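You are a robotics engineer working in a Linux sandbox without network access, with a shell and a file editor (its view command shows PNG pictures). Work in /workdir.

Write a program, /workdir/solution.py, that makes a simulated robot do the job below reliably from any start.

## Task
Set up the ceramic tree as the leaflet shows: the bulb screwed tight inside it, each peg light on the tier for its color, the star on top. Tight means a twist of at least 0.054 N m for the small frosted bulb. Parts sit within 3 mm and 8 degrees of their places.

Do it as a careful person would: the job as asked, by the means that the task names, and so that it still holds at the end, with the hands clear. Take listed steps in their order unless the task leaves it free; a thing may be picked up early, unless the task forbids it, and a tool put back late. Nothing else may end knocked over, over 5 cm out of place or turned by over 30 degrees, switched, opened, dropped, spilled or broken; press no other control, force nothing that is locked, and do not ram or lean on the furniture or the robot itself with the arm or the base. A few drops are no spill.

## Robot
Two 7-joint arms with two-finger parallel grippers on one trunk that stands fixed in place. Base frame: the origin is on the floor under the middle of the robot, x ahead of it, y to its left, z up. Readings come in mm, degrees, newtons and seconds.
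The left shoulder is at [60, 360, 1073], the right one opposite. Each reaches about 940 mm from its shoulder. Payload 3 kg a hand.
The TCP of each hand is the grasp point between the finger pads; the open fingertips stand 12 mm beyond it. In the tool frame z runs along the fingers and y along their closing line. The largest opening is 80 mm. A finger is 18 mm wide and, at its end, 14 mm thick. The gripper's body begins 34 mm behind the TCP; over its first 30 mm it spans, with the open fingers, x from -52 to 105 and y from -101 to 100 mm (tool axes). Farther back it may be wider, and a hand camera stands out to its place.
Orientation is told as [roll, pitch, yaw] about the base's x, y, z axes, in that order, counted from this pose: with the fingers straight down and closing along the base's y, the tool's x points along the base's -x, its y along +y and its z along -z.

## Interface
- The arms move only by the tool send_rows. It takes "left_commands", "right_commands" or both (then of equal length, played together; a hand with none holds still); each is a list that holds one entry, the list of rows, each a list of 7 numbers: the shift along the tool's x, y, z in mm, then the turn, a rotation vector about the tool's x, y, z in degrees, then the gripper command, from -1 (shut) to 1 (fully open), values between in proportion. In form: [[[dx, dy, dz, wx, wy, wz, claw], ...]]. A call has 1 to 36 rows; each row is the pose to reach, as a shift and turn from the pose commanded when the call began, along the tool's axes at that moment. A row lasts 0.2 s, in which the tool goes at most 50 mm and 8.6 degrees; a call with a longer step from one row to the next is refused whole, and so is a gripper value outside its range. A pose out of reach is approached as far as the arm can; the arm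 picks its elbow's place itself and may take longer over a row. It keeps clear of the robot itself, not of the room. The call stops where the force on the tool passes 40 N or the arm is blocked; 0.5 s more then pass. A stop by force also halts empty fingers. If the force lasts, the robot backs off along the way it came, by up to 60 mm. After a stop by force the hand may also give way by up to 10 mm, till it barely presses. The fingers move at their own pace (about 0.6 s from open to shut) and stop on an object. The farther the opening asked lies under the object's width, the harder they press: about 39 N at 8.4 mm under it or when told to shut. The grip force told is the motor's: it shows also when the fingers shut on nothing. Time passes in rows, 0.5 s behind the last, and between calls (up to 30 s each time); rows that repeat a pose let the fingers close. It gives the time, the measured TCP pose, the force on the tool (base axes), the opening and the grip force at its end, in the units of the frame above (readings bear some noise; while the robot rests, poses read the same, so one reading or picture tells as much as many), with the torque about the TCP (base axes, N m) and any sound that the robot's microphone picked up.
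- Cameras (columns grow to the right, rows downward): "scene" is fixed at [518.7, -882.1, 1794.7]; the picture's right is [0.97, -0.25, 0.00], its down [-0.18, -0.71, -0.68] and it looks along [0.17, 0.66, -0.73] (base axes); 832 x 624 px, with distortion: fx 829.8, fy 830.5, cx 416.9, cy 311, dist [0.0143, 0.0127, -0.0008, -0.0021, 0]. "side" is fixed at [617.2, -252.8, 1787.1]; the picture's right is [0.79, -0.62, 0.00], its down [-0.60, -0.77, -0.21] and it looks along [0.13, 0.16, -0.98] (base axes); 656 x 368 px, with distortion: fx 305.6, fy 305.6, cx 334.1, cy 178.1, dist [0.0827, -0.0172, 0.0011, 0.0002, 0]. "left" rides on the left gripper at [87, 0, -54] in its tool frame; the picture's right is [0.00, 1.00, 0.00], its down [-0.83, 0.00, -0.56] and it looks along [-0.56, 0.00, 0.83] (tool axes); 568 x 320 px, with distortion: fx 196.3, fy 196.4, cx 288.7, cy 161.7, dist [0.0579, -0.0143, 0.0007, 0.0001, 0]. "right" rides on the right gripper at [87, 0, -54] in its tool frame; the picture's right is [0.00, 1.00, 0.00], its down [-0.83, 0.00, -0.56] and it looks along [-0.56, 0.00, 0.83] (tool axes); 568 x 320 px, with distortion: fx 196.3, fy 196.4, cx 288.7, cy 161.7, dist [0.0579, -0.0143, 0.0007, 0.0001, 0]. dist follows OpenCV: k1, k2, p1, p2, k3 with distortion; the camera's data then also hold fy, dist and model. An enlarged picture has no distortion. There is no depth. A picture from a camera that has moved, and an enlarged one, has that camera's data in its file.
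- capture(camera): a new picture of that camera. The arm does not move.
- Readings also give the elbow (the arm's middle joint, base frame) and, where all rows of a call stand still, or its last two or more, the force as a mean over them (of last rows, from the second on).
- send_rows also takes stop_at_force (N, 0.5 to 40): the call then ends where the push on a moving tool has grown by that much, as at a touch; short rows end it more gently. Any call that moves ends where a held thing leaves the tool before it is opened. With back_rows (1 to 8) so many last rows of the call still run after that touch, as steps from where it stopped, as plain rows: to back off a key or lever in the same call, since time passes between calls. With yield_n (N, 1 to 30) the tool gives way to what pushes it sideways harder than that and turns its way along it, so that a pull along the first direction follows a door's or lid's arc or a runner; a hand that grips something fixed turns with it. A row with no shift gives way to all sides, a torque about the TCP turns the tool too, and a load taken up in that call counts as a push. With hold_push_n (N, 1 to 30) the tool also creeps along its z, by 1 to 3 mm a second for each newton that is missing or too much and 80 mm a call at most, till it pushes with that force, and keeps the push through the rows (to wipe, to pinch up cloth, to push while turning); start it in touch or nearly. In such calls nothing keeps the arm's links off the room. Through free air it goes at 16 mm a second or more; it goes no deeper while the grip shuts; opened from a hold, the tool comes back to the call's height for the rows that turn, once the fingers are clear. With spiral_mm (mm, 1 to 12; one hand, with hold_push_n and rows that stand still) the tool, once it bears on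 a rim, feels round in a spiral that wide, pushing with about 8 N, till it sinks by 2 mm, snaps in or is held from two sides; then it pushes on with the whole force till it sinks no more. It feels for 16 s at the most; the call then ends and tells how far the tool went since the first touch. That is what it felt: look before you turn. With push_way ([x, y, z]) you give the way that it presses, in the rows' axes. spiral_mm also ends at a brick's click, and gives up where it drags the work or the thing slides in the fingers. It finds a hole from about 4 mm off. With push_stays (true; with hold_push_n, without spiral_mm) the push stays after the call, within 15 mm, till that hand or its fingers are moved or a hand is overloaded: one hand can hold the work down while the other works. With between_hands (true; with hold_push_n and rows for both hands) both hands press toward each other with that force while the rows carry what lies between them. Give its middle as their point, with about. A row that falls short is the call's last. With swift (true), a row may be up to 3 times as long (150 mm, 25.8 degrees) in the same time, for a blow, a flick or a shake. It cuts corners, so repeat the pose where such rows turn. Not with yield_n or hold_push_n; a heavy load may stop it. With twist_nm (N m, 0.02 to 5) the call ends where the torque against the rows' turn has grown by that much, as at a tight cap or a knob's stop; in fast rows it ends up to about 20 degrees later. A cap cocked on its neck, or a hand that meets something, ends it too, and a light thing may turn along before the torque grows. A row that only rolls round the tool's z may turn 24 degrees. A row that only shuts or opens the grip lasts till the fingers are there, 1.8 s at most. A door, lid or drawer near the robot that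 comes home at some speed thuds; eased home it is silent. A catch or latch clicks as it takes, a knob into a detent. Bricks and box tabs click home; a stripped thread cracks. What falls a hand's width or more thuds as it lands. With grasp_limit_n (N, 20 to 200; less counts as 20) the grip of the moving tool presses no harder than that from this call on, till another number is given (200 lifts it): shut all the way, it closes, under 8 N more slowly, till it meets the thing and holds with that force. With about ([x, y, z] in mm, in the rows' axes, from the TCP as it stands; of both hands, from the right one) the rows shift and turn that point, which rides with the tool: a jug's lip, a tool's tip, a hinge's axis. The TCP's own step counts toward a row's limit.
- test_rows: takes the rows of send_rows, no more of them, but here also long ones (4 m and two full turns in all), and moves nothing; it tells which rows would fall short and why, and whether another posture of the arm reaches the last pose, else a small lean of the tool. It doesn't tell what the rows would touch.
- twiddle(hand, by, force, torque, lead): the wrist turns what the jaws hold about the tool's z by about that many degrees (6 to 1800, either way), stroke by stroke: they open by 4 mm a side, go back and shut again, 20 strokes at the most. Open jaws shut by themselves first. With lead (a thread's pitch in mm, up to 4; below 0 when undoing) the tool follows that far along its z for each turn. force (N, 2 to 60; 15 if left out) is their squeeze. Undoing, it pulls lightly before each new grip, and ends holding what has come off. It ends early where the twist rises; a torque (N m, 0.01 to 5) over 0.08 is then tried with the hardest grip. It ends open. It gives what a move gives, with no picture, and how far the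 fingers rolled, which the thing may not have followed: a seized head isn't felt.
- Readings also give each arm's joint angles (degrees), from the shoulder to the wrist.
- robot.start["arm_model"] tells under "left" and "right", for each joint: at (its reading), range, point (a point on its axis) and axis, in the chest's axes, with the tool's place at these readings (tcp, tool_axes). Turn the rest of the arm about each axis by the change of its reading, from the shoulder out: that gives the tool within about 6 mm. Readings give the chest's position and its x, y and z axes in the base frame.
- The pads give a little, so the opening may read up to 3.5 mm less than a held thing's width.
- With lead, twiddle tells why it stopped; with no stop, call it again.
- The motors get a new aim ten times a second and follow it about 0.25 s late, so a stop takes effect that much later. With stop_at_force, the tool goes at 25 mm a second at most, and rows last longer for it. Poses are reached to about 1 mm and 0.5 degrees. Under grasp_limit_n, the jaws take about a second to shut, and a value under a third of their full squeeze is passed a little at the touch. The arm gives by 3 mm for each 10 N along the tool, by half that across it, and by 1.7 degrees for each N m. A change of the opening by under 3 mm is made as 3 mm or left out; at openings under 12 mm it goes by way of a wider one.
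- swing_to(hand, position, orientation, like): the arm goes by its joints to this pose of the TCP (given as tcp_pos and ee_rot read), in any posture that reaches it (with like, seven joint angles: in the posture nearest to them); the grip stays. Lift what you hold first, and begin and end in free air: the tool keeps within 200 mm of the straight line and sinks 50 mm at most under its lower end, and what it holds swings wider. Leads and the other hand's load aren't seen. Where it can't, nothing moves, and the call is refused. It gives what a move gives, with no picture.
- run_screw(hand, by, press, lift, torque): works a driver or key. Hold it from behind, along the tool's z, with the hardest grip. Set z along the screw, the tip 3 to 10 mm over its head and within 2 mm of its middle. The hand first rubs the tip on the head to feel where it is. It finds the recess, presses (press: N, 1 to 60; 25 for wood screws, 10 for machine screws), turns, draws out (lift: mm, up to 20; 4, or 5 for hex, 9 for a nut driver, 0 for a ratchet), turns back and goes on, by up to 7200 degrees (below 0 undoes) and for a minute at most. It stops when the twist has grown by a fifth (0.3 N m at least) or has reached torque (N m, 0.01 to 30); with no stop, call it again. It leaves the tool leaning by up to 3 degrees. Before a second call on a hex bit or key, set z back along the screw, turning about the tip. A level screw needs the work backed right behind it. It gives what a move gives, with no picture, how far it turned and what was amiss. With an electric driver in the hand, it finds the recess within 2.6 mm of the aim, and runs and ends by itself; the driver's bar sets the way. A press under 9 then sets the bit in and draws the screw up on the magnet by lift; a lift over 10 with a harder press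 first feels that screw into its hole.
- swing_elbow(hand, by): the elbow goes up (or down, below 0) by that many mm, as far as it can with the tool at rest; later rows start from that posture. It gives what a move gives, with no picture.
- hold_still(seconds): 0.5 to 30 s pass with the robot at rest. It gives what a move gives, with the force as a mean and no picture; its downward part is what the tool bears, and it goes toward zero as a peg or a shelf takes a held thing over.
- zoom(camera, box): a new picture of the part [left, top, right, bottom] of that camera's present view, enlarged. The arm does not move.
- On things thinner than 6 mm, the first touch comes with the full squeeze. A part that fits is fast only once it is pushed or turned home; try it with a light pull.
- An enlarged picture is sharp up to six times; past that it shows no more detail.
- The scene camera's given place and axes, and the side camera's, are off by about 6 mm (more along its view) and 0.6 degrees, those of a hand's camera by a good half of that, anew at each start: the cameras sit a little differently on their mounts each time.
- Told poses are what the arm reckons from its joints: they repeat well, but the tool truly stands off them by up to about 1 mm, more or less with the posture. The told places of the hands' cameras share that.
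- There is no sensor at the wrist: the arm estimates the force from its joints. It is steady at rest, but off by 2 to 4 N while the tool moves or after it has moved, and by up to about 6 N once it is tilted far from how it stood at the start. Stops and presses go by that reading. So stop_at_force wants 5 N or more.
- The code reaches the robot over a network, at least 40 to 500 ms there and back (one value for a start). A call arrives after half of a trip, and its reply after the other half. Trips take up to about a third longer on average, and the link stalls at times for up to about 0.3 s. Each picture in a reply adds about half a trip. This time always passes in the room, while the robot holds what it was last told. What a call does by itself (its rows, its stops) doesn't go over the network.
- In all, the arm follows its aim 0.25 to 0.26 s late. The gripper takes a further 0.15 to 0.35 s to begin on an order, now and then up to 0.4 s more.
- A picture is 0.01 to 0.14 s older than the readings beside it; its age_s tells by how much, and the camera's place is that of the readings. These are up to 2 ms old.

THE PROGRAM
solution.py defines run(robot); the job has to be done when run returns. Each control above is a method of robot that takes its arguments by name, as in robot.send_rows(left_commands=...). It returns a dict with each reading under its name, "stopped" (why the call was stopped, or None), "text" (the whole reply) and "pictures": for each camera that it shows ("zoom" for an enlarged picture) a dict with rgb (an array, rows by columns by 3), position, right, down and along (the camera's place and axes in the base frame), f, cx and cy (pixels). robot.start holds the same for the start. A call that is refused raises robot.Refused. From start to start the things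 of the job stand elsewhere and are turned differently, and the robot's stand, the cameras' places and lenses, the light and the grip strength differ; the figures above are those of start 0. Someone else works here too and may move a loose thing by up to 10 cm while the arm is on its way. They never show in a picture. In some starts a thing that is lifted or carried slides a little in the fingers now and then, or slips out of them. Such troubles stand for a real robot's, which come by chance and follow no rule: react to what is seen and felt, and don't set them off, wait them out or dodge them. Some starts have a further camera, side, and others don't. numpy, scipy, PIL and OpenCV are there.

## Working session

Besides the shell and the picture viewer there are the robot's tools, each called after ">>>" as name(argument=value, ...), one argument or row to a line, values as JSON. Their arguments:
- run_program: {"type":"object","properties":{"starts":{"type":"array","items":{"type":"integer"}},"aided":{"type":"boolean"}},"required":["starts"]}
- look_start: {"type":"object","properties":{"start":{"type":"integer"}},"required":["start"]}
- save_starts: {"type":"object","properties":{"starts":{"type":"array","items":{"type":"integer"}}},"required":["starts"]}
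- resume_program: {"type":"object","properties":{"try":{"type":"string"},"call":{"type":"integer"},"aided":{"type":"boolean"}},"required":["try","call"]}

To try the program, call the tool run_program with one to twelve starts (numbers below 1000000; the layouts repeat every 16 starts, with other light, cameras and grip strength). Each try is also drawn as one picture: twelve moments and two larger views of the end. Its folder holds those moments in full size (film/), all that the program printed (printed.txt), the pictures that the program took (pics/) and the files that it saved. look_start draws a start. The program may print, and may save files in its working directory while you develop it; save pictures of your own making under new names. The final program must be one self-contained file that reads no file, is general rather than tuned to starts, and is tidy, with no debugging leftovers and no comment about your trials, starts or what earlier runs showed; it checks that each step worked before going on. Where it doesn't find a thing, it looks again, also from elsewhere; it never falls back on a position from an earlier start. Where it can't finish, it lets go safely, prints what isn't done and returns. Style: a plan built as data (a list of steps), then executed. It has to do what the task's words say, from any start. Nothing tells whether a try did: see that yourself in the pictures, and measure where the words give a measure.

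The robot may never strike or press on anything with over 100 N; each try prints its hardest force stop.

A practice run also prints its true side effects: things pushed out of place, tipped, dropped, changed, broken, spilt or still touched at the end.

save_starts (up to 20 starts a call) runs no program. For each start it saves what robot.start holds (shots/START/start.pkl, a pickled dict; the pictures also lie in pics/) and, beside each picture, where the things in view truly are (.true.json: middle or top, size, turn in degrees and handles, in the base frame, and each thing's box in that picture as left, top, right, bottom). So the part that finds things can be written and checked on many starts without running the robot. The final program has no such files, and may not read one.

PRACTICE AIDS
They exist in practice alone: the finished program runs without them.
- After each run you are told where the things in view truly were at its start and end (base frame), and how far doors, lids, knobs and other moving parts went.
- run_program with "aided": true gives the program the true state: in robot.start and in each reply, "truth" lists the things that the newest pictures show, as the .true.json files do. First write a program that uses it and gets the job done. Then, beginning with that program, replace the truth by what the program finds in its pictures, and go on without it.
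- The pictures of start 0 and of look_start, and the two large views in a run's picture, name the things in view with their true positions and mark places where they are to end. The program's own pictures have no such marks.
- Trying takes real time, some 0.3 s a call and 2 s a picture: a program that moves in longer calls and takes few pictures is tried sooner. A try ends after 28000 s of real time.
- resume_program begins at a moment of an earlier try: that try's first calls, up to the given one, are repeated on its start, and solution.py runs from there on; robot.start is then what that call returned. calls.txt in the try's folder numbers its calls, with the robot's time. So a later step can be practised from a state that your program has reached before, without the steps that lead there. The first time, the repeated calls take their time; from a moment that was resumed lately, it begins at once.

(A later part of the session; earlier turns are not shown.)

```bash
cd /workdir && cat src/a_geometry.py && cat src/e_plan.py
```

```text
"""Sets up the ceramic tree: bulb into the stand, tree on the stand, peg lights by colour, star on top.

Everything is found with the two hand cameras.  Lengths are in mm, angles in degrees, poses are 4 x 4 matrices.
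"""
import itertools
from contextlib import contextmanager, suppress
from dataclasses import dataclass

import cv2
import numpy as np
from numpy.linalg import inv, norm
from scipy import ndimage
from scipy.spatial import cKDTree
from scipy.spatial.distance import cdist
from scipy.spatial.transform import Rotation


# ------------------------------------------------------------------------------------------------ geometry

UP = np.array([0.0, 0.0, 1.0])
FINGERS_DOWN = np.diag([-1.0, 1.0, -1.0, 1.0])


def frame(position=(0, 0, 0), roll=0.0, pitch=0.0, yaw=0.0):
    pose = np.eye(4)
    pose[:3, :3] = Rotation.from_euler("xyz", [roll, pitch, yaw], degrees=True).as_matrix()
    pose[:3, 3] = position
    return pose


def tool_frame(position, orientation=(0, 0, 0)):
    """The tool pose for a position and an orientation as the robot tells them."""
    return frame(position, *orientation) @ FINGERS_DOWN


def orientation_of(tool):
    return Rotation.from_matrix((tool @ FINGERS_DOWN)[..., :3, :3]).as_euler("xyz", degrees=True)


def place_of(pose):
    return pose[..., :3, 3]


def axis_of(pose):
    return pose[..., :3, 2]


def tilt_of(pose):
    return np.degrees(np.arccos(np.clip(pose[..., 2, 2], -1, 1)))


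def yaw_of(pose):
    return bearing(pose[..., :3, 0])


def bearing(vector):
    return np.degrees(np.arctan2(vector[..., 1], vector[..., 0]))


def wrapped(angle, period=360.0):
    return (angle + period / 2) % period - period / 2


def unit(vectors):
    return vectors / np.maximum(norm(vectors, axis=-1, keepdims=True), 1e-9)


def carry(pose, points):
    """Points given in the frame `pose`, told in the frame that `pose` is given in."""
    return np.asarray(points, float) @ np.swapaxes(pose[..., :3, :3], -1, -2) + (
        place_of(pose) if pose.ndim == 2 else place_of(pose)[..., None, :])


def shifted(pose, offset):
    pose = pose.copy()
    pose[..., :3, 3] += offset
    return pose


def backed(tools, back=0.0, rise=0.0, out=0.0):
    """Tool poses drawn back along the fingers, raised, and drawn out by the level part of a way along the fingers."""
    return shifted(tools, rise * UP - axis_of(tools) * [back + out, back + out, back])


def apart(poses, pose):
    """How far poses are from another one: in mm and in degrees."""
    cosine = (np.sum(poses[..., :3, :3] * pose[:3, :3], axis=(-1, -2)) - 1) / 2
    return norm(place_of(poses) - place_of(pose), axis=-1), np.degrees(np.arccos(np.clip(cosine, -1, 1)))


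def blend(pose, other, share):
    """The pose that lies this share of the way to the other one."""
    step = inv(pose) @ other
    step[:3, :3] = Rotation.from_rotvec(share * Rotation.from_matrix(step[:3, :3]).as_rotvec()).as_matrix()
    step[:3, 3] *= share
    return pose @ step


def elevation(vector):
    return np.degrees(np.arcsin(unit(vector)[..., 2]))


def lattice(*spans):
    """All points of a grid; each span is (half width, step)."""
    return np.array(list(itertools.product(*(np.arange(-half, half + 0.01, step) for half, step in spans))))


SPINS = np.array([frame(yaw=angle) for angle in range(0, 360, 15)])


def ring(radius, height, count, phase=0.0):
    angles = np.radians(phase + np.arange(count) * 360 / count)
    return np.c_[radius * np.cos(angles), radius * np.sin(angles), np.full(count, float(height))]


def lathe(*profile):
    """The points of a round piece with the given (height, radius) profile."""
    return np.vstack([ring(radius, height, 24) for height, radius in profile])


def block(low, high):
    return np.array(list(itertools.product(*zip(low, high))), float)


def balls_at(points, radius):
    points = np.atleast_2d(points)
    return np.c_[points, np.broadcast_to(radius, len(points))]


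def ball_ring(radius, height, size):
    return balls_at(ring(radius, height, int(np.ceil(2 * np.pi * radius / size))), size)


def lowest_point(poses, balls):
    return np.min(carry(poses, balls[:, :3])[..., 2] - balls[:, 3], axis=-1)


def ball_row(*profile):
    return np.array([[0, 0, height, radius] for height, radius in profile], float)


# ------------------------------------------------------------------------------------------------ the kit

@dataclass
class Shape:
    """A part in its own frame: the origin is at its foot, z runs up its axis."""
    pieces: list    # (colour, points of a convex piece): what it looks like
    cores: list     # (colour, balls inside it): what to search for
    balls: np.ndarray   # balls that fill it: what to keep clear of
    middle: float   # the height of its thickest place
    lookalikes: tuple = ()      # turns after which it looks much the same from afar


@dataclass
class Tier:
    """A white star-shaped rim of the tree with the holes that stand on its tips."""
    colour: str
    holes: int
    tips: int
    phase: float
    tip_radius: float
    notch_radius: float
    height: float
    hole_radius: float
    hole_height: float

    def rim(self, angles):
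        """The line where the green glaze meets the white rim."""
        from_tip = np.abs(wrapped(angles - self.phase, 360 / self.tips)) * self.tips / 180
        share = np.interp(from_tip, np.linspace(0, 1, 6), [1, 0.78, 0.49, 0.232, 0.058, 0])
        radius = self.notch_radius + share * (self.tip_radius - self.notch_radius)
        turn = np.radians(angles)
        return np.c_[radius * np.cos(turn), radius * np.sin(turn), np.full(len(turn), self.height)]

    def mouths(self):
        return ring(self.hole_radius, self.hole_height, self.holes, self.phase)


TIERS = [
    Tier("red", 5, 10, 54, 83.6, 66.9, 28.4, 78.2, 38.4),
    Tier("yellow", 4, 8, 45, 63.7, 50.9, 74.3, 58.0, 84.1),
    Tier("blue", 3, 6, 30, 44.8, 35.7, 118.2, 39.1, 128.0),
    Tier("star", 1, 6, 30, 25.7, 21.5, 159.2, 0.0, 196.7),
]
PEG_COLOURS = ("red", "yellow", "blue")
BIG_PARTS = ("stand", "tree")
STEM = 11.0             # how deep a peg or the star sinks into its hole
TREE_SEAT = 34.0        # the tree's foot above the stand's
RIM_TOP, SOCKET_TOP = 42.5, 48.0
BULB_LOOSE = 42.0       # the bulb's foot above the stand's before and after it is screwed in
BULB_HOME = 34.0
BULB_LEAD = 2.6
BULB_TWIST = 0.054
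STAND_DOTS = ring(55.3, 20.5, 12)
BOARD_LOW, BOARD_HIGH = 9.0, 22.0


def peg_shape(colour):
    balls = ball_row((2.4, 2.4), (6, 2.4), (9.5, 2.4), (15, 5.6), (18, 5.9), (22, 5.8), (26, 5.0), (30, 4.2),
                     (34, 2.6), (37.5, 1.4))
    stem = lathe((0, 1.4), (1, 2.4), (11, 2.4))
    body = lathe((11, 4.9), (14, 5.8), (22, 5.9), (30.5, 4.3), (39, 0.9))
    return Shape([(colour, stem), (colour, body)], [(colour, balls[1:9] * [1, 1, 1, 0.85])], balls, 19.0,
                 (frame(39 * UP, roll=180),))


def bulb_shape():
    base = ball_row((5, 5), (8.5, 5.7), (12, 5.7))
    glass = ball_row((20, 7), (26, 10), (31, 11), (36, 10.7), (42, 8), (48, 5))
    pieces = [("brass", lathe((0, 0.8), (0.7, 2.6), (2.2, 4.3), (4.3, 5.5), (15.7, 5.5))),
              ("white", lathe((16, 5.7), (25, 10.9), (37, 11), (52, 4.6), (53, 3.1)))]
    cores = [("white", glass * [1, 1, 1, 0.7]), ("brass", base * [1, 1, 1, 0.6])]
    return Shape(pieces, cores, np.vstack([base, glass]), 31.0)


def star_shape():
    middle, side = 37.2 * UP, np.array([0, 1, 0])
    tips, notches = ring(21, 0, 5, 90)[:, [0, 2, 1]], ring(10, 0, 5, 54)[:, [0, 2, 1]]
    pieces = []
    for k, tip in enumerate(tips):
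        arm = np.array([tip, tip * 0.93, notches[k], notches[(k + 1) % 5], [0, 0, 0]])
        half = np.outer([3.2, 3.75, 3.75, 3.75, 3.75], side)
        pieces.append(("yellow", middle + np.vstack([arm + half, arm - half])))
    pieces += [("yellow", lathe(*profile)) for profile in
               ([(0, 1.4), (1, 2.4), (11, 2.4)], [(11, 6), (14, 6)], [(14, 4), (28, 4)])]
    inner = balls_at(middle + np.vstack([tips * 0.3, tips * 0.6]), 4.0)
    balls = np.vstack([inner, balls_at(middle + tips * 0.85, 4.0), ball_row((5, 2.4), (13, 6), (20, 4), (26, 4))])
    cores = [("yellow", np.vstack([ball_row((37.2, 4)), inner]) * [1, 1, 1, 0.7])]
    return Shape(pieces, cores, balls, 37.2, [frame(middle, pitch=72 * k) @ frame(-middle) for k in range(1, 5)])


def stand_shape():
    pieces = [("black", lathe((34, 11), (SOCKET_TOP, 11))), ("white", lathe((0, 66), (12, 66), (RIM_TOP, 44.5)))]
    balls = [ball_ring(*row) for row in
             ((59, 7, 7), (42, 9, 9), (24, 9, 9), (6, 9, 9), (50, 18, 8),
             (41.2, 31, 4), (41.2, 39, 3.5), (31, 27, 7), (19, 27, 7), (6, 43, 5))]
    return Shape(pieces, [], np.vstack(balls), 41.0)


def tree_shape():
    pieces, balls = [], []
    for tier, above in zip(TIERS, [66.0, 110.0, 152.0, 185.0]):
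        rim = tier.rim(tier.phase + np.arange(tier.tips * 8) * 45 / tier.tips)
        pieces.append(("green", np.vstack([rim, rim * [1.05, 1.05, 1] - 7 * UP, ring(tier.notch_radius / 2, above, 12)])))
        balls.append(balls_at(rim - 4 * UP, 4.5))
        balls += [balls_at(rim[::2] * [share, share, 1] + rise * UP, 6.0) for share, rise in ((0.8, 4), (0.62, 15))]
        if tier.hole_radius:
            balls += [balls_at(tier.mouths() - sink * UP, 6.5) for sink in (5, 9)]
    pieces += [("green", lathe((0, 36.5), (25, 36.5))), ("green", lathe((184, 9), (197, 9)))]
    balls += [ball_ring(30, 8, 7), ball_ring(5, 193, 4), ball_row((187, 9))]
    return Shape(pieces, [], np.vstack(balls), 80.0)


SHAPES = {**{colour: peg_shape(colour) for colour in PEG_COLOURS},
          "bulb": bulb_shape(), "star": star_shape(), "stand": stand_shape(), "tree": tree_shape()}


@dataclass(eq=False)
class Part:
    kind: str
    pose: np.ndarray
    base: "Part" = None     # the part that it has been set into
    examined: bool = False  # whether it was looked at closely where it is now
    past: tuple = ()        # the places that it was picked up from

    @property
    def shape(self):
        return SHAPES[self.kind]

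    @property
    def middle(self):
        return carry(self.pose, self.shape.middle * UP)

    @property
    def upright(self):
        return tilt_of(self.pose) < 12

    def balls(self):
        return balls_at(carry(self.pose, self.shape.balls[:, :3]), self.shape.balls[:, 3])

    def lowest(self):
        return lowest_point(self.pose, self.shape.balls)

    def hulls(self):
        return [carry(self.pose, points) for _, points in self.shape.pieces]


def hulls_of(parts):
    return [hull for part in parts for hull in part.hulls()]


# ------------------------------------------------------------------------------------------------ grips

@dataclass(eq=False)
class Grip:
    """A way to hold a part: `tool` is the tool's pose in the part's frame."""
    tool: np.ndarray
    width: float
    handicap: float = 0.0
    direct: bool = True     # whether the part can go to its seat in this grip
    skew: float = 0.0       # by how much the closing fingers turn a lying part
    air: float = 12.0

    @property
    def opening(self):
        return self.width + self.air + 0.4 * abs(self.skew)

    @property
    def levels(self):
        """Whether a part that lay aslant is set down level from this grip."""
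        return not self.direct and abs(self.tool[2, 1]) < 0.5

    @property
    def approach(self):
        return swivelled(self.tool, self.skew)


def hold(lean, height, ahead=0.0, spin=0.0, flipped=False):
    """The fingers lean toward the part's axis, which passes `ahead` of the TCP; the camera is low unless flipped."""
    return frame(yaw=spin) @ tool_frame((-ahead, 0, height), (0, -lean, 0)) @ frame(yaw=180 * flipped)


def swivelled(tool, turn):
    """A hold on a lying part, turned about the vertical."""
    pivot = tool[2, 3] * UP
    return frame(pivot, roll=turn) @ shifted(tool, -pivot)


def hold_lying(lean, height, radius, flipped=False):
    """A hold in which the fingertips stay just over what the part lies on."""
    tip = 9.5 * np.sin(np.radians(lean)) + 6.5 * abs(np.cos(np.radians(lean))) + 2.5
    return hold(lean, height, tip + 1 - 0.87 * radius, flipped=flipped)


def standing_grips(width, height, ahead):
    """Grips on a standing round part; those that open less far, or that can only park it, come second."""
    holds = [(hold(lean, height, ahead), handicap, True) for lean, handicap in ((26, 0), (31, 0.2), (20, 0.3))]
    holds += [(hold(lean, height, min(lean, 5), flipped=True), 0.6 + lean / 100, False) for lean in (0, 25, 35, 41, 46)]
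    return [Grip(tool, width, handicap + extra, direct, air=air)
            for tool, handicap, direct in holds for air, extra in ((12, 0), (7, 0.45))]


def lying_grips(radius, length, necks, leans):
    """Grips across a lying round part at its (height, width) necks, of which the first is the best, and end to end."""
    grips = [Grip(hold_lying(lean, necks[0][0], radius), necks[0][1], 0.6 + max(lean - 50, 0) / 12) for lean in leans]
    for lean, flipped in itertools.product((40, 50, 70, 90, 110, 130, 140), (False, True)):
        handicap = 1 + abs(lean - 90) / 100
        grips += [Grip(hold_lying(lean, height, radius, flipped), width, handicap + 0.7 * rank + abs(skew) / 15, False, skew, 10)
                  for rank, (height, width) in enumerate(necks) for skew in range(-60, 61, 15)]
        endwise = swivelled(hold_lying(lean, length / 2, radius, flipped), 90)
        grips += [Grip(shifted(endwise, (0, aside, 0)), length, handicap + 0.9 + abs(aside) / 5, False)
                  for aside in ((-5.5, 0, 5.5) if 60 < lean < 120 else (0,))]
    return grips


def flat_star_grips():
    """Grips on the tips of the two level arms of a star that lies on either face."""
    return [Grip(frame(yaw=spin) @ hold_lying(lean, 43.7, 4.3, flipped), 40, 1 + abs(lean - 50) / 100, lean < 61 and not flipped)
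            for spin in (90, -90) for lean in (40, 45, 53, 60, 90, 120, 140) for flipped in (False, True)]


@dataclass
class Handling:
    standing: list  # grips
    lying: list
    force: float
    lift: float     # how far it is raised before it is carried
    heights: tuple  # how far above its seat it is aimed, is checked for having gone in, and is let go
    speed: float
    round: bool = True
    sight: tuple = (25, STEM)   # the radius and the height of a ring round its seat that must be in the picture

    def grips(self, upright, direct):
        grips = self.standing if upright else self.standing + self.lying
        return sorted((grip for grip in grips if grip.direct or not direct), key=lambda grip: grip.handicap)


PEG_HANDLING = Handling(standing_grips(11.6, 26.7, 7), lying_grips(5.9, 39, [(21, 11.6), (13, 11.6), (29, 11.6)], (45, 53, 60)),
                        20, 46, (14.5, 6, 1.4), 30)
HANDLING = {
    **{colour: PEG_HANDLING for colour in PEG_COLOURS},
    "bulb": Handling(standing_grips(22, 33, 5), lying_grips(11, 53, [(31, 22), (7, 11.4)], (40, 45, 53)),
                     20, 46, (11, 1.5, 0.3), 30, sight=(50, -20)),
    "star": Handling([Grip(hold(lean, 39, 0, spin, flipped), 8, lean / 80 + 0.2 * flipped, air=16)
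                      for lean in (0, 15, 25) for spin in (0, 180) for flipped in (False, True)],
                     flat_star_grips(), 20, 40, (15, 5.5, 1.5), 25, False),
    "stand": Handling([Grip(hold(lean, height, flipped=flipped), 22, lean / 100 + 0.1 * flipped)
                       for lean, height in ((0, 48), (15, 49.5), (22, 50), (30, 50.2), (38, 50.2))
                       for flipped in (False, True)], [], 200, 12, (12, 0, 0), 18),
    "tree": Handling([Grip(hold(0, 197, spin=spin), 18, air=18) for spin in range(0, 360, 30)], [],
                     200, 12, (63, 4, 0), 16, False),
}
SCREW_GRIP = Grip(hold(0, 35), 22, air=14)


def levelling(part):
    """The turn about its middle that brings a round part level if it lies aslant, with its x axis pointing down."""
    slant, middle = 90 - tilt_of(part.pose), part.shape.middle * UP
    return frame(middle, pitch=slant if HANDLING[part.kind].round and abs(slant) < 21 else 0) @ frame(-middle)


def equal_poses(part, levelled):
    """The poses that look like the part's; in the first, a round part's x axis points down."""
    if not HANDLING[part.kind].round:
        return part.pose[None]
    return part.pose @ frame(yaw=bearing(-part.pose[2])) @ (levelling(part) if levelled else np.eye(4)) @ SPINS


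# ------------------------------------------------------------------------------------------------ free space

ROOMY = 12.0    # a gap that needs no care


def gripper_boxes(grip):
    """(corner, corner, rounding) of boxes that hold the gripper, with some air, while its fingers move."""
    inner, outer = grip.width / 2, grip.opening / 2
    boxes = [((-9, inner, -6), (9, outer + 15, 12), 2.5), ((-11, inner + 9, -34), (11, outer + 27, -6), 2.0)]
    boxes += [(np.multiply(low, (1, -1, 1)), np.multiply(high, (1, -1, 1)), edge) for low, high, edge in boxes]
    return boxes + [((-23, -104, -62), (23, 104, -31), 8.0), ((-33, -105, -118), (33, 105, -56), 10.0),
                    ((-56, -16, -94), (-25, 16, -48), 3.0)]


WRIST_BALLS = np.array([(95, 0, -69, 27), (45, 0, -90, 14), (65, 0, -82, 14), (0, 0, -150, 60), (0, 0, -210, 70)], float)


class Space:
    """The room that is left between some parts, the ground and the far end of the work place."""

    def __init__(self, ground, parts):
        self.ground, boards = ground, ground.balls()
        self.balls = np.vstack([boards, *(part.balls() + [0, 0, 0, self.berth(part)] for part in parts)])
        self.index, self.first_part = cKDTree(self.balls[:, :3]), len(boards)

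    def berth(self, part):
        """A peg that stands free topples at a touch, and is given more room."""
        return 1.5 * (part.kind in PEG_COLOURS and part.upright and part.lowest() < self.ground.height + 5)

    def room(self, points):
        """The level distance from the points to the nearest thing."""
        return np.min(cdist(points[:, :2], self.balls[:, :2]) - self.balls[:, 3], axis=1)

    def gaps(self, tools, centres, radii, half=np.zeros(3)):
        """For each tool pose, the narrowest gap round its rounded boxes, which lie along the tool's axes.

        To come close to the table or a board does no harm, so gaps to these count up to 2 mm more.
        """
        count, flat = centres.shape[1], centres.reshape(-1, 3)
        pairs = cKDTree(flat).sparse_distance_matrix(self.index, norm(half) + radii.max() + 9 + ROOMY,
                                                     output_type="ndarray")
        owner, balls = pairs["i"] // count, self.balls[pairs["j"]]
        local = np.einsum("nk,nkj->nj", balls[:, :3] - flat[pairs["i"]], tools[owner, :3, :3])
        near = norm(np.maximum(np.abs(local) - half, 0), axis=1) - radii[pairs["i"] % count] - balls[:, 3]
        extent = (np.abs(tools[:, :3, :3]) @ half)[:, None] + radii[:, None]
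        height = centres[..., 2] - extent[..., 2] - self.ground.height
        behind = self.ground.far_end + 0.45 * height - centres[..., 0] - extent[..., 0]
        gaps = np.minimum(height + 2 * height.clip(0, 1), behind).min(1).clip(max=ROOMY)
        np.minimum.at(gaps, owner, near + 2 * near.clip(0, 1) * (pairs["j"] < self.first_part))
        return gaps

    def ball_gaps(self, tools, balls):
        return self.gaps(tools, carry(tools, balls[:, :3]), balls[:, 3])

    def arm_gaps(self, hand, grip, tools):
        wrist, elbow = hand.joints(tools)
        forearm = wrist[:, None] + unit(elbow - wrist)[:, None] * np.array([0, 70, 140, 210])[:, None]
        bulges = np.stack([wrist + 82 * axis for wrist, axis in (hand.wrist(tools, swing) for swing in (-35, 0, 35))], axis=1)
        gaps = [self.gaps(tools, forearm, np.full(4, 75.0)), self.gaps(tools, bulges[:, 1:2], np.full(1, 50.0)),
                self.gaps(tools, bulges[:, ::2], np.full(2, 58.0)).clip(1), self.ball_gaps(tools, WRIST_BALLS)]
        for low, high, edge in gripper_boxes(grip):
            gaps.append(self.gaps(tools, carry(tools, [np.add(low, high) / 2]), np.array([edge]),
                                  np.abs(np.subtract(high, low)) / 2 - edge))
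        return np.min(gaps, axis=0)

    def cost(self, hand, grip, tools, stops, load=None):
        """What it costs to pass the stops (back, rise, out) at each of these tool poses; `load` is held at the last."""
        paths = np.stack([backed(tools, *stop) for stop in stops], axis=1)
        cost = hand.strain(paths).max(1) + hand.wariness(tools)
        cost[(np.abs(tools[:, 2, 1]) > 0.14) | (tools[:, 2, 2] > -0.45)] = np.inf
        live = np.isfinite(cost)
        if live.any():
            gaps = self.arm_gaps(hand, grip, paths[live].reshape(-1, 4, 4)).reshape(-1, len(stops)).min(1)
            if load is not None:
                gaps = np.minimum(gaps, self.ball_gaps(paths[live, -1], load) + 2)
            cost[live] += np.where(gaps > 0.3, (1 - gaps / ROOMY) ** 2 + 2 * np.exp(-gaps.clip(0) / 1.2), np.inf)
        return cost

    def route(self, hand, grip, start, end, load=None):
        """The stops of a short and low way between two tool poses that keeps clear of things; None if there is none."""
        low = min(start[2, 3], end[2, 3])
        for rise, pull in sorted(itertools.product((0, 20, 45, 80, 130, 190, 260, 330), (0, 60, 130, 200)),
                                 key=lambda option: option[0] + 1.5 * option[1]):
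            vias = [shifted(tool, max(low + rise - tool[2, 3], 0) * UP
                            + pull * unit((hand.shoulder - place_of(tool)) * [1, 1, 0])) for tool in (start, end)]
            tools = np.vstack([start[None], hand.path([start, *vias, end], 12, 6)])
            wrong = ~np.isfinite(hand.strain(tools))
            if wrong[np.argmin(wrong):-1].any():
                continue
            gaps = self.arm_gaps(hand, grip, tools)
            if load is not None:
                gaps = np.minimum(gaps, self.ball_gaps(tools, load))
            need = [min(gaps[k], 4) - 1 + 0.15 * norm(place_of(tools) - place_of(tools[k]), axis=1) for k in (0, -1)]
            if np.all(gaps >= np.min(need, axis=0).clip(max=9)):
                return [via for via, tool in zip(vias, (start, end)) if norm(via - tool) > 1] + [end]
        return None
```

```bash
cd /workdir && cat src/g_job.py
```

```text
# ------------------------------------------------------------------------------------------------ the job

# Where the left hand takes its overviews, as (x, y, z, pitch, yaw) from under its shoulder; the right one mirrors them.
# Each further round is gone through only if the rounds before it did not show all parts.
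OVERVIEWS = [
    [(540, -30, 27, 0, 0), (540, -250, 27, 0, 0), (670, -160, 7, 12, 0)],
    [(640, 80, 27, 0, -50), (660, -300, 17, -12, -35), (480, -140, 27, 8, 0)],
]
PATIENCE = 70       # how many acts may pass with no part gained; one that ends in trouble counts as five


class Job:
    def __init__(self, robot):
        self.hands = [Hand(robot, name) for name in ("left", "right")]
        self.scene = Scene(self.hands)
        self.site = self.tree_origin = None
        self.calibrated = self.surveyed = self.tight = self.inspected = False

    # .......................................................................................... getting about

    def travel(self, hand, tool):
        load = load_balls(hand.load.kind, hand.grasp) if hand.load else None
        if self.scene.ground is None:
            stops = [tool]
        else:
            stops = self.scene.space(hand.load).route(hand, hand.grip, hand.tool, tool, load)
        if stops is None:
            raise Trouble("there is no free way")
        hand.way_out = []
        hand.move(*stops, speed=HANDLING[hand.load.kind].speed if hand.load else 45)

    def go_home(self, hand):
        if not hand.at_home():
            self.travel(hand, hand.home)
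            hand.ease_posture()

    def make_way_for(self, hand):
        for other in self.hands:
            if other is not hand:
                self.go_home(other)

    # .......................................................................................... seeing

    def calibrate(self):
        """Raises both hands over everything and finds how their cameras sit."""
        for hand in self.hands:
            hand.opening = 50
            hand.move(shifted(hand.tool, max(hand.home[2, 3] - hand.tool[2, 3], 0) * UP), hand.home)
            hand.ease_posture()
        for hand in self.hands:
            for tool in self.overviews(hand, OVERVIEWS[0] + OVERVIEWS[1]):
                hand.move(tool)
                if hand.calibrate():
                    break
            self.go_home(hand)
        self.calibrated = True

    @staticmethod
    def overviews(hand, places):
        return [tool_frame(hand.shoulder + [x, y * hand.side, z], (0, pitch, yaw * hand.side))
                for x, y, z, pitch, yaw in places]

    def survey(self):
        """Finds all parts anew, and looks from more places while one is missing; a bulb may not show on the stand."""
        views = []
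        for places in OVERVIEWS:
            for hand in self.hands:
                self.make_way_for(hand)
                for tool in self.overviews(hand, places):
                    self.travel(hand, tool)
                    views.append(hand.zoom(WIDE_BOX))
            if self.identify(views):
                break
        if self.scene.ground is None:
            raise Trouble("the stand and the tree are not in sight")
        if not any(part.kind == "bulb" for part in self.scene.parts):
            self.scene.parts.append(Part("bulb", self.scene.seats("bulb")[1][0]))
        self.surveyed = True

    def identify(self, views):
        """Brings the scene up to date with the overviews, and tells whether they show all parts."""
        scene = self.scene
        stand = search_stand(views, np.arange(600, 900, 3) if scene.ground is None else scene.ground.height + np.arange(-3, 13, 3))
        if stand is None and scene.ground is None:
            return False
        table = stand.pose[2, 3] if scene.ground is None else scene.ground.height
        tree = search_tree(views, table + np.array([0, BOARD_LOW, TREE_SEAT]), [stand] if stand else [])
        if tree is None:
            return False
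        self.renew(stand, tree, table)
        for kind, count in COUNTS.items():
            missing = count - sum(part.kind == kind for part in scene.parts)
            scene.parts += search(kind, missing, views, scene.parts, table, (-6, 230 if scene.ground else 28))
        if scene.ground is None:
            lows = [part.lowest() for part in scene.parts if abs(part.lowest() - table) < 7]
            scene.ground = Ground(views, scene.parts, (table + np.median(lows)) / 2)
        scene.ground.follow_boards(views, scene.parts)
        scene.level(scene.ground.height)
        return len(scene.parts) == 2 + sum(COUNTS.values())

    def renew(self, stand, tree, table):
        """Takes over newly found poses of the stand and the tree, with all that is set into them, and forgets the rest."""
        scene = self.scene
        scene.parts = [part for part in scene.parts if part.base or part.kind not in COUNTS] or [stand, tree]
        old_stand, old_tree = scene.one("stand"), scene.one("tree")
        if scene.riders(old_tree) and abs(wrapped(yaw_of(tree.pose) - yaw_of(old_tree.pose))) > 90:
            tree.pose = tree.pose @ frame(yaw=180)
        old_tree.base = old_stand if abs(tree.pose[2, 3] - table - TREE_SEAT) < 4.5 else None
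        if old_tree.base:
            scene.set_pose(old_stand, shifted(old_stand.pose, (place_of(tree.pose) - place_of(old_stand.pose)) * [1, 1, 0]))
        elif stand:
            scene.set_pose(old_stand, stand.pose)
        scene.set_pose(old_tree, tree.pose)

    def locate(self, part, views, reach, play=2.0):
        """Corrects a part's pose from close views, and searches round it if they don't show it there."""
        parts, table = self.scene.parts, self.scene.ground.height
        pose, agreed = fit_resting(views, part, parts, table, play, reach)
        if agreed < 0.65 and (part.base is None or part.kind in BIG_PARTS):
            found = search_near(views, part, parts, table)
            other, more = fit_resting(views, part, parts, table, 2.0, 3.0, found) if found else (pose, 0)
            if more > agreed + 0.15:
                pose, agreed = other, more
        if agreed < 0.5:
            raise Trouble(f"the {part.kind} part is not where it was")
        self.scene.set_pose(part, pose)

    def check_load(self, hand, view):
        """Corrects how the held part lies in the fingers, if the picture tells that clearly."""
        part = Part(hand.load.kind, view.tool @ hand.grasp)
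        pose, agreed = fit_part([view], part, held_guesses(part, view.tool), self.scene.riders(hand.load), held=True)
        if agreed > 0.5:
            hand.grasp = inv(view.tool) @ pose

    @staticmethod
    def look_at(hand, part, margin):
        pose = hand.tool @ hand.grasp if part is hand.load else part.pose
        return hand.look(carry(pose, part.shape.balls[:, :3]), margin)

    @staticmethod
    def look_at_seat(hand, seat):
        """A picture of the held part and of what lies round its seat."""
        held = Part(hand.load.kind, hand.tool @ hand.grasp)
        return hand.look(np.vstack([carry(seat, ring(*HANDLING[held.kind].sight, 6)), *held.hulls()]), 6)

    def look_round(self, part):
        """Close views of a small part from two sides."""
        views = []
        for hand, tool in self.scene.vantages(part):
            self.make_way_for(hand)
            self.travel(hand, tool)
            views.append(self.look_at(hand, part, 20))
        return views

    def unexamined(self):
        return [part for part in self.scene.loose(*COUNTS)
                if not part.examined and (not part.upright or self.scene.seat_near(part) is not None)]

    def examine(self):
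        """Finds out just how a loose part lies, or whether it is in its seat after all."""
        scene, part = self.scene, self.unexamined()[0]
        views, seat = self.look_round(part), scene.seat_near(part)
        with scene.supposing([] if seat is None else [(part, seat)]):
            seated = seat is not None and (not views or self.sits_well(views, part))
        if seated:
            part.pose, part.base = seat, scene.seats(part.kind)[0]
        elif views:
            self.locate(part, views, 5.0, 3.0)
            part.pose = shifted(part.pose, max(scene.ground.height - part.lowest(), 0) * UP)
        part.examined = True

    def peek(self, hand, part, tools):
        """Corrects a part's pose from the first of these tool poses at which there is room."""
        costs = self.scene.space().cost(hand, hand.grip, np.array(tools), [(0, 0)])
        self.travel(hand, tools[np.argmax(costs < costs.min() + 0.3)])
        self.locate(part, [self.look_at(hand, part, 8)], 5.0)

    # .......................................................................................... handling

    def reach_for(self, move):
        """Brings the open fingers round a part, looking twice on the way; gives up if the part is not as planned."""
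        hand, part, planned, views = move.hand, move.part, move.take, []
        mark = part.base if part.kind == "bulb" and part.base else part
        hand.grip, hand.opening = move.grip, move.grip.opening
        self.travel(hand, backed(planned, LOOKS[0]))
        for back, reach, speed in ((LOOKS[1], 5.0, 25), (0, 2.5, 10)):
            views.append(self.look_at(hand, mark, 8))
            self.locate(mark, views, reach)
            if max(apart(move.take, planned)) > 8:
                return False
            hand.move(backed(move.take, back), speed=speed, exact=not back)
        return True

    def pick(self, move):
        """Shuts the fingers on the part that they stand round, and lifts it."""
        hand, part, grip, scene = move.hand, move.part, move.grip, self.scene
        hand.set_fingers(0, grasp_limit_n=HANDLING[part.kind].force)
        if not grip.width - 3.5 < hand.width < grip.width + 3 + abs(grip.skew) / 8:
            raise Trouble(f"the fingers missed the {part.kind} part")
        if abs(part.lowest() - scene.ground.height) < 4.4 and part.upright:
            scene.level(0.7 * scene.ground.height + 0.3 * part.lowest())
        hand.load, hand.source = part, (hand.tool, part.pose, lift_of(move))
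        hand.grasp = inv(hand.tool) @ part.pose if grip.direct else inv(move.spin @ grip.tool)
        hand.move(backed(hand.tool, rise=lift_of(move)), speed=10)
        part.past += (part.middle,)
        if part.base is not move.base:
            part.base = None

    def bring_over(self, hand, goal, hover):
        """Carries the held part to where its goal is in sight."""
        self.travel(hand, first_aim(goal @ inv(hand.grasp), hand.load.kind, hover))

    def hold_over(self, hand, goal, height, speed, lead_in=False, exact=False):
        """Brings the held part to this height above its goal."""
        over = backed(goal @ inv(hand.grasp), rise=height)
        if self.scene.space(hand.load).arm_gaps(hand, hand.grip, over[None])[0] < -3:
            raise Trouble(f"there is no room to set the {hand.load.kind} part down as it is held")
        way = [backed(over, *stop) for stop in LEAD_IN[::2] if lead_in and hand.load.kind not in BIG_PARTS]
        hand.move(*way[:1], over, speed=speed, exact=exact)
        if lead_in:
            hand.way_out = [over, *way]

    def set_down(self, hand, goal, hover):
        """Sets the held part on the table, or the tree on its stand."""
        self.bring_over(hand, goal, hover)
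        if hand.load.kind in BIG_PARTS:
            self.check_load(hand, self.look_at(hand, hand.load, 8))
        self.hold_over(hand, goal, hover, 20, lead_in=True, exact=True)
        self.hold_over(hand, goal, -0.3, 6 if hover > 20 else 3)
        if hand.miss(goal @ inv(hand.grasp)) > 4:
            raise Trouble(f"the {hand.load.kind} part did not go all the way down")
        self.let_go(hand, goal)

    def insert(self, hand, base, seat):
        """Aims the held part at its hole by sight, feels its way in, and lets it go; `seat` is in the base's frame."""
        hover, probe, drop = HANDLING[hand.load.kind].heights
        self.bring_over(hand, base.pose @ seat, hover)
        self.check_load(hand, self.look_at(hand, hand.load, 8))
        views = [self.look_at_seat(hand, base.pose @ seat)]
        self.locate(base, views, 4.0, 1.5)
        self.hold_over(hand, base.pose @ seat, hover, 20, lead_in=True)
        ahead = unit((place_of(hand.tool) - views[0].eye) * [1, 1, 0])
        for nudge in (0, -1.8, 1.8, -3.5, 3.5):
            view = self.look_at_seat(hand, base.pose @ seat)
            self.check_load(hand, view)
            self.locate(base, [*views, view], 2.5, 1.0)
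            goal = shifted(base.pose @ seat, nudge * ahead)
            self.hold_over(hand, goal, hover, 10, exact=True)
            self.hold_over(hand, goal, probe, 3)
            if self.height_over(hand, base, seat) < probe + 2.7:
                self.hold_over(hand, goal, drop, 3)
                if hand.miss(goal @ inv(hand.grasp)) < drop + 3.8:
                    self.let_go(hand, base.pose @ seat)
                    return
            self.hold_over(hand, goal, hover, 5)
            views = []
        raise Trouble(f"the {hand.load.kind} part does not go into its hole")

    def height_over(self, hand, base, seat):
        """How far the held part is above its seat, though it may have slid and the base given way under it."""
        view = self.look_at_seat(hand, base.pose @ seat)
        held, base_pose = Part(hand.load.kind, view.tool @ hand.grasp), base.pose
        pose, _ = fit_part([view], held, held_guesses(held, view.tool)[:1], held=True, sunk=True)
        if base.kind == "tree":
            base_pose, _ = fit_part([view], base, [Guess(base.pose, (1.5, 1.5, 1.5, 3, 3, 1), 4.0)], self.scene.parts)
        return (inv(base_pose @ seat) @ pose)[2, 3]

    def let_go(self, hand, pose):
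        self.scene.set_pose(hand.load, pose)
        hand.load.examined, hand.load, hand.way_out = False, None, []
        hand.set_fingers(hand.grip.opening)
        hand.move(backed(hand.tool, RETREAT), speed=20)

    def sits_well(self, views, part):
        """Whether the pictures show a part in its seat; the bulb may have been screwed in deeper."""
        lean = 0.6 if part.kind in BIG_PARTS else 3
        guesses = [Guess(shifted(part.pose, -sink * UP), (1, 1, 2, lean, lean, 2), 3.0)
                   for sink in ((0, 4, 8) if part.kind == "bulb" else (0,))]
        pose, agreed = fit_part(views, part, guesses, self.scene.parts, sunk=True)
        shift = Part(part.kind, pose).middle - part.middle
        return agreed > 0.5 and norm(shift[:2]) < 5.5 and shift[2] < 3.2 and tilt_of(inv(part.pose) @ pose) < 9

    def confirm(self, part):
        """Takes a closer look at a part that does not seem to be in its seat."""
        views = [] if part.kind in BIG_PARTS else self.look_round(part)
        if not (views and self.sits_well(views, part)):
            part.base = None
            raise Trouble(f"the {part.kind} part is not in its seat")

    def choose(self, moves):
        """The first of the moves that has a free way and that the arm can follow."""
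        for move in moves[:8]:
            self.make_way_for(move.hand)
            way = self.scene.way(move)
            if way and move.hand.can_follow(way):
                return move
        return None

    def transfer(self, moves):
        """Carries out the best of the moves, and tells whether there was one."""
        move = self.choose(moves)
        if move is None:
            return False
        hand, part = move.hand, move.part
        seat = inv(self.scene.footing(move.base)) @ move.goal @ inv(move.spin)
        if part.kind == "tree" and part.base is None:
            self.peek(hand, move.base, [backed(move.give, rise=rise) for rise in range(-100, 61, 40)])
        with hand.minding(move.take):
            if not self.reach_for(move):
                return True
            self.pick(move)
        with hand.minding(move.give):
            self.place(move, seat)
        return True

    def place(self, move, seat):
        """Sets the held part down at a pose that is given in its footing's frame, and sees how it rests."""
        hand, part, base = move.hand, move.part, move.base
        goal = self.scene.footing(base) @ seat
        if base and part.kind != "tree":
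            self.insert(hand, base, seat)
        else:
            self.set_down(hand, frame(place_of(part.pose), yaw=yaw_of(goal)) if part.base else goal, move.hover)
        part.base = base
        if part.upright:
            view = self.look_at(hand, part, 12 if base else 20)
            if base and not self.sits_well([view], part):
                self.confirm(part)
            if base is None or part.kind == "tree":
                self.locate(part, [view], 3.0)

    def park(self, part, avoid=()):
        return self.transfer(self.scene.parking_moves(part, self.site, avoid))

    def unblock(self, part, places, possible):
        """Parks a small part that keeps something from being possible, and tells whether it did."""
        if possible():
            return False
        small = [other for other in self.scene.loose("bulb", *PEG_COLOURS) if other is not part]
        small.sort(key=lambda other: min(norm(other.middle - place) for place in places))
        for count in range(1, min(len(small), 6) + 1):
            with self.scene.supposing(without=small[:count]):
                if not possible():
                    continue
            return any(self.park(other, places) for other in reversed(small[:count]))
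        return False

    def recover(self):
        """Puts down what is held, frees the hands and has the table surveyed again."""
        self.surveyed = self.inspected = False
        for hand in self.hands:
            if hand.load and hand.width > 3:
                self.put_back(hand)
            hand.load = None
            if not hand.at_home():
                with suppress(Trouble):
                    hand.set_fingers(max(hand.opening, hand.grip.opening))
                    if hand.tool[2, 3] < hand.home[2, 3] - 60:
                        hand.move(backed(hand.tool, 35), speed=15)

    def put_back(self, hand):
        """Sets the held part down gently at a free spot, or else where it came from."""
        places, (_, _, rise) = self.scene.resting_places(hand), hand.source
        with suppress(Trouble):
            hand.move(*hand.way_out or [hand.tool], speed=6)
        for tool in places:
            with suppress(Trouble):
                if hand.miss(backed(tool, rise=rise)) > 25:
                    self.travel(hand, backed(tool, rise=rise))
                hand.move(backed(tool, rise=rise), speed=6)
                hand.feel_to(tool)
                return

    # .......................................................................................... the steps

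    def at_site(self):
        stand = self.scene.one("stand")
        if self.scene.riders(stand):
            self.site = place_of(stand.pose).copy()
        return self.site is not None and norm((self.site - place_of(stand.pose))[:2]) < 15

    def mounted(self, kind):
        return sum(part.kind == kind and part.base is not None for part in self.scene.parts) == COUNTS.get(kind, 1)

    def bring_stand(self):
        """Clears a site within reach of both arms and sets the stand there."""
        scene, stand = self.scene, self.scene.one("stand")
        if self.site is None:
            self.site = scene.choose_site()
            return
        self.site[2] = scene.ground.height
        goals = frame(self.site) @ SPINS
        under = [part for part in scene.loose("bulb", *PEG_COLOURS)
                 if cdist(part.balls()[:, :2], self.site[None, :2]).min() < 80]
        if under:
            self.clear(under)
        elif not (any(self.park(part) for part in self.stranded()) or self.transfer(scene.moves(stand, goals))
                  or self.unblock(stand, [stand.middle, self.site], lambda: scene.moves(stand, goals))):
            self.site = None
            raise Trouble("the stand can't be moved")

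    def stranded(self):
        """The pegs, or the fallen star, that could not be picked up any more once the tree stands at the site."""
        scene, pegs, stranded = self.scene, self.scene.loose(*PEG_COLOURS), []
        with scene.finished(self.site):
            for part in pegs + [star for star in scene.loose("star") if not star.upright]:
                with scene.supposing(without=[other for other in pegs if other is not part]):
                    if not scene.ready(part):
                        stranded.append(part)
        return stranded

    def clear(self, parts):
        """Parks one of these parts, or else one that is in their way, or else sets the tree aside."""
        scene = self.scene
        if not (any(self.park(part) for part in parts)
                or any(self.unblock(part, [part.middle], lambda: any(scene.holds(part, direct=False))) for part in parts)
                or self.mounted("tree") and self.transfer(scene.unmounting_moves(parts, self.site, self.tree_origin))):
            raise Trouble(f"the {parts[0].kind} part can't be picked up")

    def mount(self, kind):
        """Sets one more part of this kind into its seat, or makes that possible; tight moves come last."""
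        scene = self.scene
        base, _ = scene.seats(kind)
        parts = sorted(scene.loose(kind), key=lambda part: norm(part.middle - base.middle))
        if not parts:
            raise Trouble(f"no loose {kind} part is in sight")
        for tight in (False, True):
            if any(self.transfer(scene.seat_moves(part, tight)) for part in parts):
                return
            turned = scene.best_turn(parts, tight) if base.kind == "tree" else None
            if turned is not None and self.transfer(scene.moves(base, turned[None], base.base)):
                return
        if not any(self.unblock(part, [part.middle, base.middle], lambda: scene.seat_moves(part)) for part in parts):
            self.clear(parts)

    def mount_tree(self):
        self.tree_origin = place_of(self.scene.one("tree").pose)
        if not any(self.park(part) for part in self.stranded()):
            self.mount("tree")

    def screw_bulb(self):
        """Runs the bulb in, then tightens it with a push that keeps the stand from turning along."""
        stand, bulb = self.scene.one("stand"), self.scene.one("bulb")
        moves = self.scene.screw_moves()
        if not moves:
            raise Trouble("there is no room to turn the bulb")
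        hand = moves[0].hand
        self.make_way_for(hand)
        with hand.minding(moves[0].take):
            if not self.reach_for(moves[0]):
                return
            start, excess = moves[0].take, bulb.pose[2, 3] - stand.pose[2, 3] - BULB_HOME
            left = min(excess + 1.5, BULB_LOOSE - BULB_HOME) / BULB_LEAD * 360
            for _ in range(3):
                if left > 100:
                    reply = hand.act("twiddle", hand=hand.name, by=float(left), force=12, lead=BULB_LEAD)
                    left -= abs(reply["fingers rolled"])
                    hand.move(shifted(start, (place_of(hand.tool) - place_of(start)) * UP), exact=True)
            tight = any(self.tighten(hand, backed(start, -excess)) > 1.3 * BULB_TWIST for _ in range(6))
            self.scene.set_pose(bulb, stand.pose @ frame(BULB_HOME * UP))
            hand.move(backed(hand.tool, LOOKS[0]), speed=25)
            self.locate(stand, [self.look_at(hand, stand, 15)], 4.0)
            if self.bulb_excess() > 3 or not tight:
                raise Trouble("the bulb is not tight yet")
        self.tight = True

    def bulb_excess(self):
        """How far the bulb stands out of the socket, as seen from the side."""
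        stand, bulb = self.scene.one("stand"), self.scene.one("bulb")
        guesses = [Guess(shifted(bulb.pose, rise * UP), (1.5, 1.5, 2, 0, 0, 0), 3.0) for rise in (0, 4, 8)]
        pose, agreed = fit_part(self.look_round(bulb), bulb, guesses, self.scene.parts, sunk=True)
        if agreed < 0.4:
            bulb.base = None
            raise Trouble("the bulb is not in the socket")
        bulb.pose = frame([*place_of(stand.pose)[:2], pose[2, 3]])
        return pose[2, 3] - self.scene.ground.height - BULB_HOME

    @staticmethod
    def tighten(hand, start):
        """Turns the bulb on, at most till the lightly shut fingers slip, and gives the twist that they had on it."""
        hand.move(start, exact=True)
        hand.set_fingers(0, grasp_limit_n=22)
        hand.send([hand.aim @ frame(yaw=turn) for turn in range(5, 121, 5)], hold_push_n=7)
        twist = hand.reading("ft_torque")[2]
        hand.set_fingers(SCREW_GRIP.opening)
        return twist - hand.reading("ft_torque")[2]

    def inspect(self):
        """Looks the finished tree over from both sides."""
        scene, views = self.scene, []
        tree = scene.one("tree")
        for hand in self.hands:
            self.make_way_for(hand)
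            for x, y, yaw in ((-60, 0, 0), (0, 90, -70)):
                tool = tool_frame(place_of(tree.pose) + [x, y * hand.side, 320], (0, 0, yaw * hand.side))
                if np.isfinite(hand.strain(tool)):
                    self.travel(hand, tool)
                    views.append(hand.look(np.vstack(hulls_of([tree, *scene.riders(tree)])), 10))
        doubtful = []
        for view in views:
            self.locate(tree, [view], 5.0)
            doubtful.append({part for part in scene.riders(tree) if not self.sits_well([view], part)})
        for part in set.intersection(*doubtful) if doubtful else ():
            self.confirm(part)
        self.inspected = True

    def hands_clear(self):
        return all(hand.at_home() for hand in self.hands)

    def clear_hands(self):
        for hand in self.hands:
            self.go_home(hand)

    def progress(self):
        return self.tight + sum(part.base is not None for part in self.scene.parts)


@dataclass
class Step:
    name: str
    done: callable
    act: callable
    asked: bool = True      # whether the task asks for it, or it only serves the other steps


def plan_for(job):
    """The steps in the leaflet's order.  Each act does one piece of its step, and the first step not done comes next."""
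    def mounting(name, kind):
        return Step(name, lambda: job.mounted(kind), lambda: job.mount(kind))

    return [
        Step("calibrate the hand cameras", lambda: job.calibrated, job.calibrate, False),
        Step("find the parts", lambda: job.surveyed, job.survey, False),
        Step("look closely at the parts that lie", lambda: not job.unexamined(), job.examine, False),
        Step("set the stand within reach", job.at_site, job.bring_stand, False),
        mounting("set the bulb into the socket", "bulb"),
        Step("screw the bulb tight", lambda: job.tight, job.screw_bulb),
        Step("set the tree on the stand", lambda: job.mounted("tree"), job.mount_tree),
        *[mounting(f"set the {colour} pegs into their tier", colour) for colour in PEG_COLOURS],
        mounting("set the star on top", "star"),
        Step("look the tree over", lambda: job.inspected, job.inspect),
        Step("take the hands away", job.hands_clear, job.clear_hands),
    ]


def run(robot):
    job = Job(robot)
    plan, progress, patience = plan_for(job), 0, PATIENCE
    while patience > 0 and (step := next((step for step in plan if not step.done()), None)):
        try:
            step.act()
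            patience -= 1
        except Trouble as trouble:
            print(f"Could not {step.name}: {trouble}.")
            patience -= 5
            job.recover()
        if job.progress() > progress:
            progress, patience = job.progress(), PATIENCE
    with suppress(Trouble):
        job.clear_hands()
    left = [step.name for step in plan if step.asked and not step.done()]
    print(f"Not done: {'; '.join(left)}." if left else "The tree is set up.")
```

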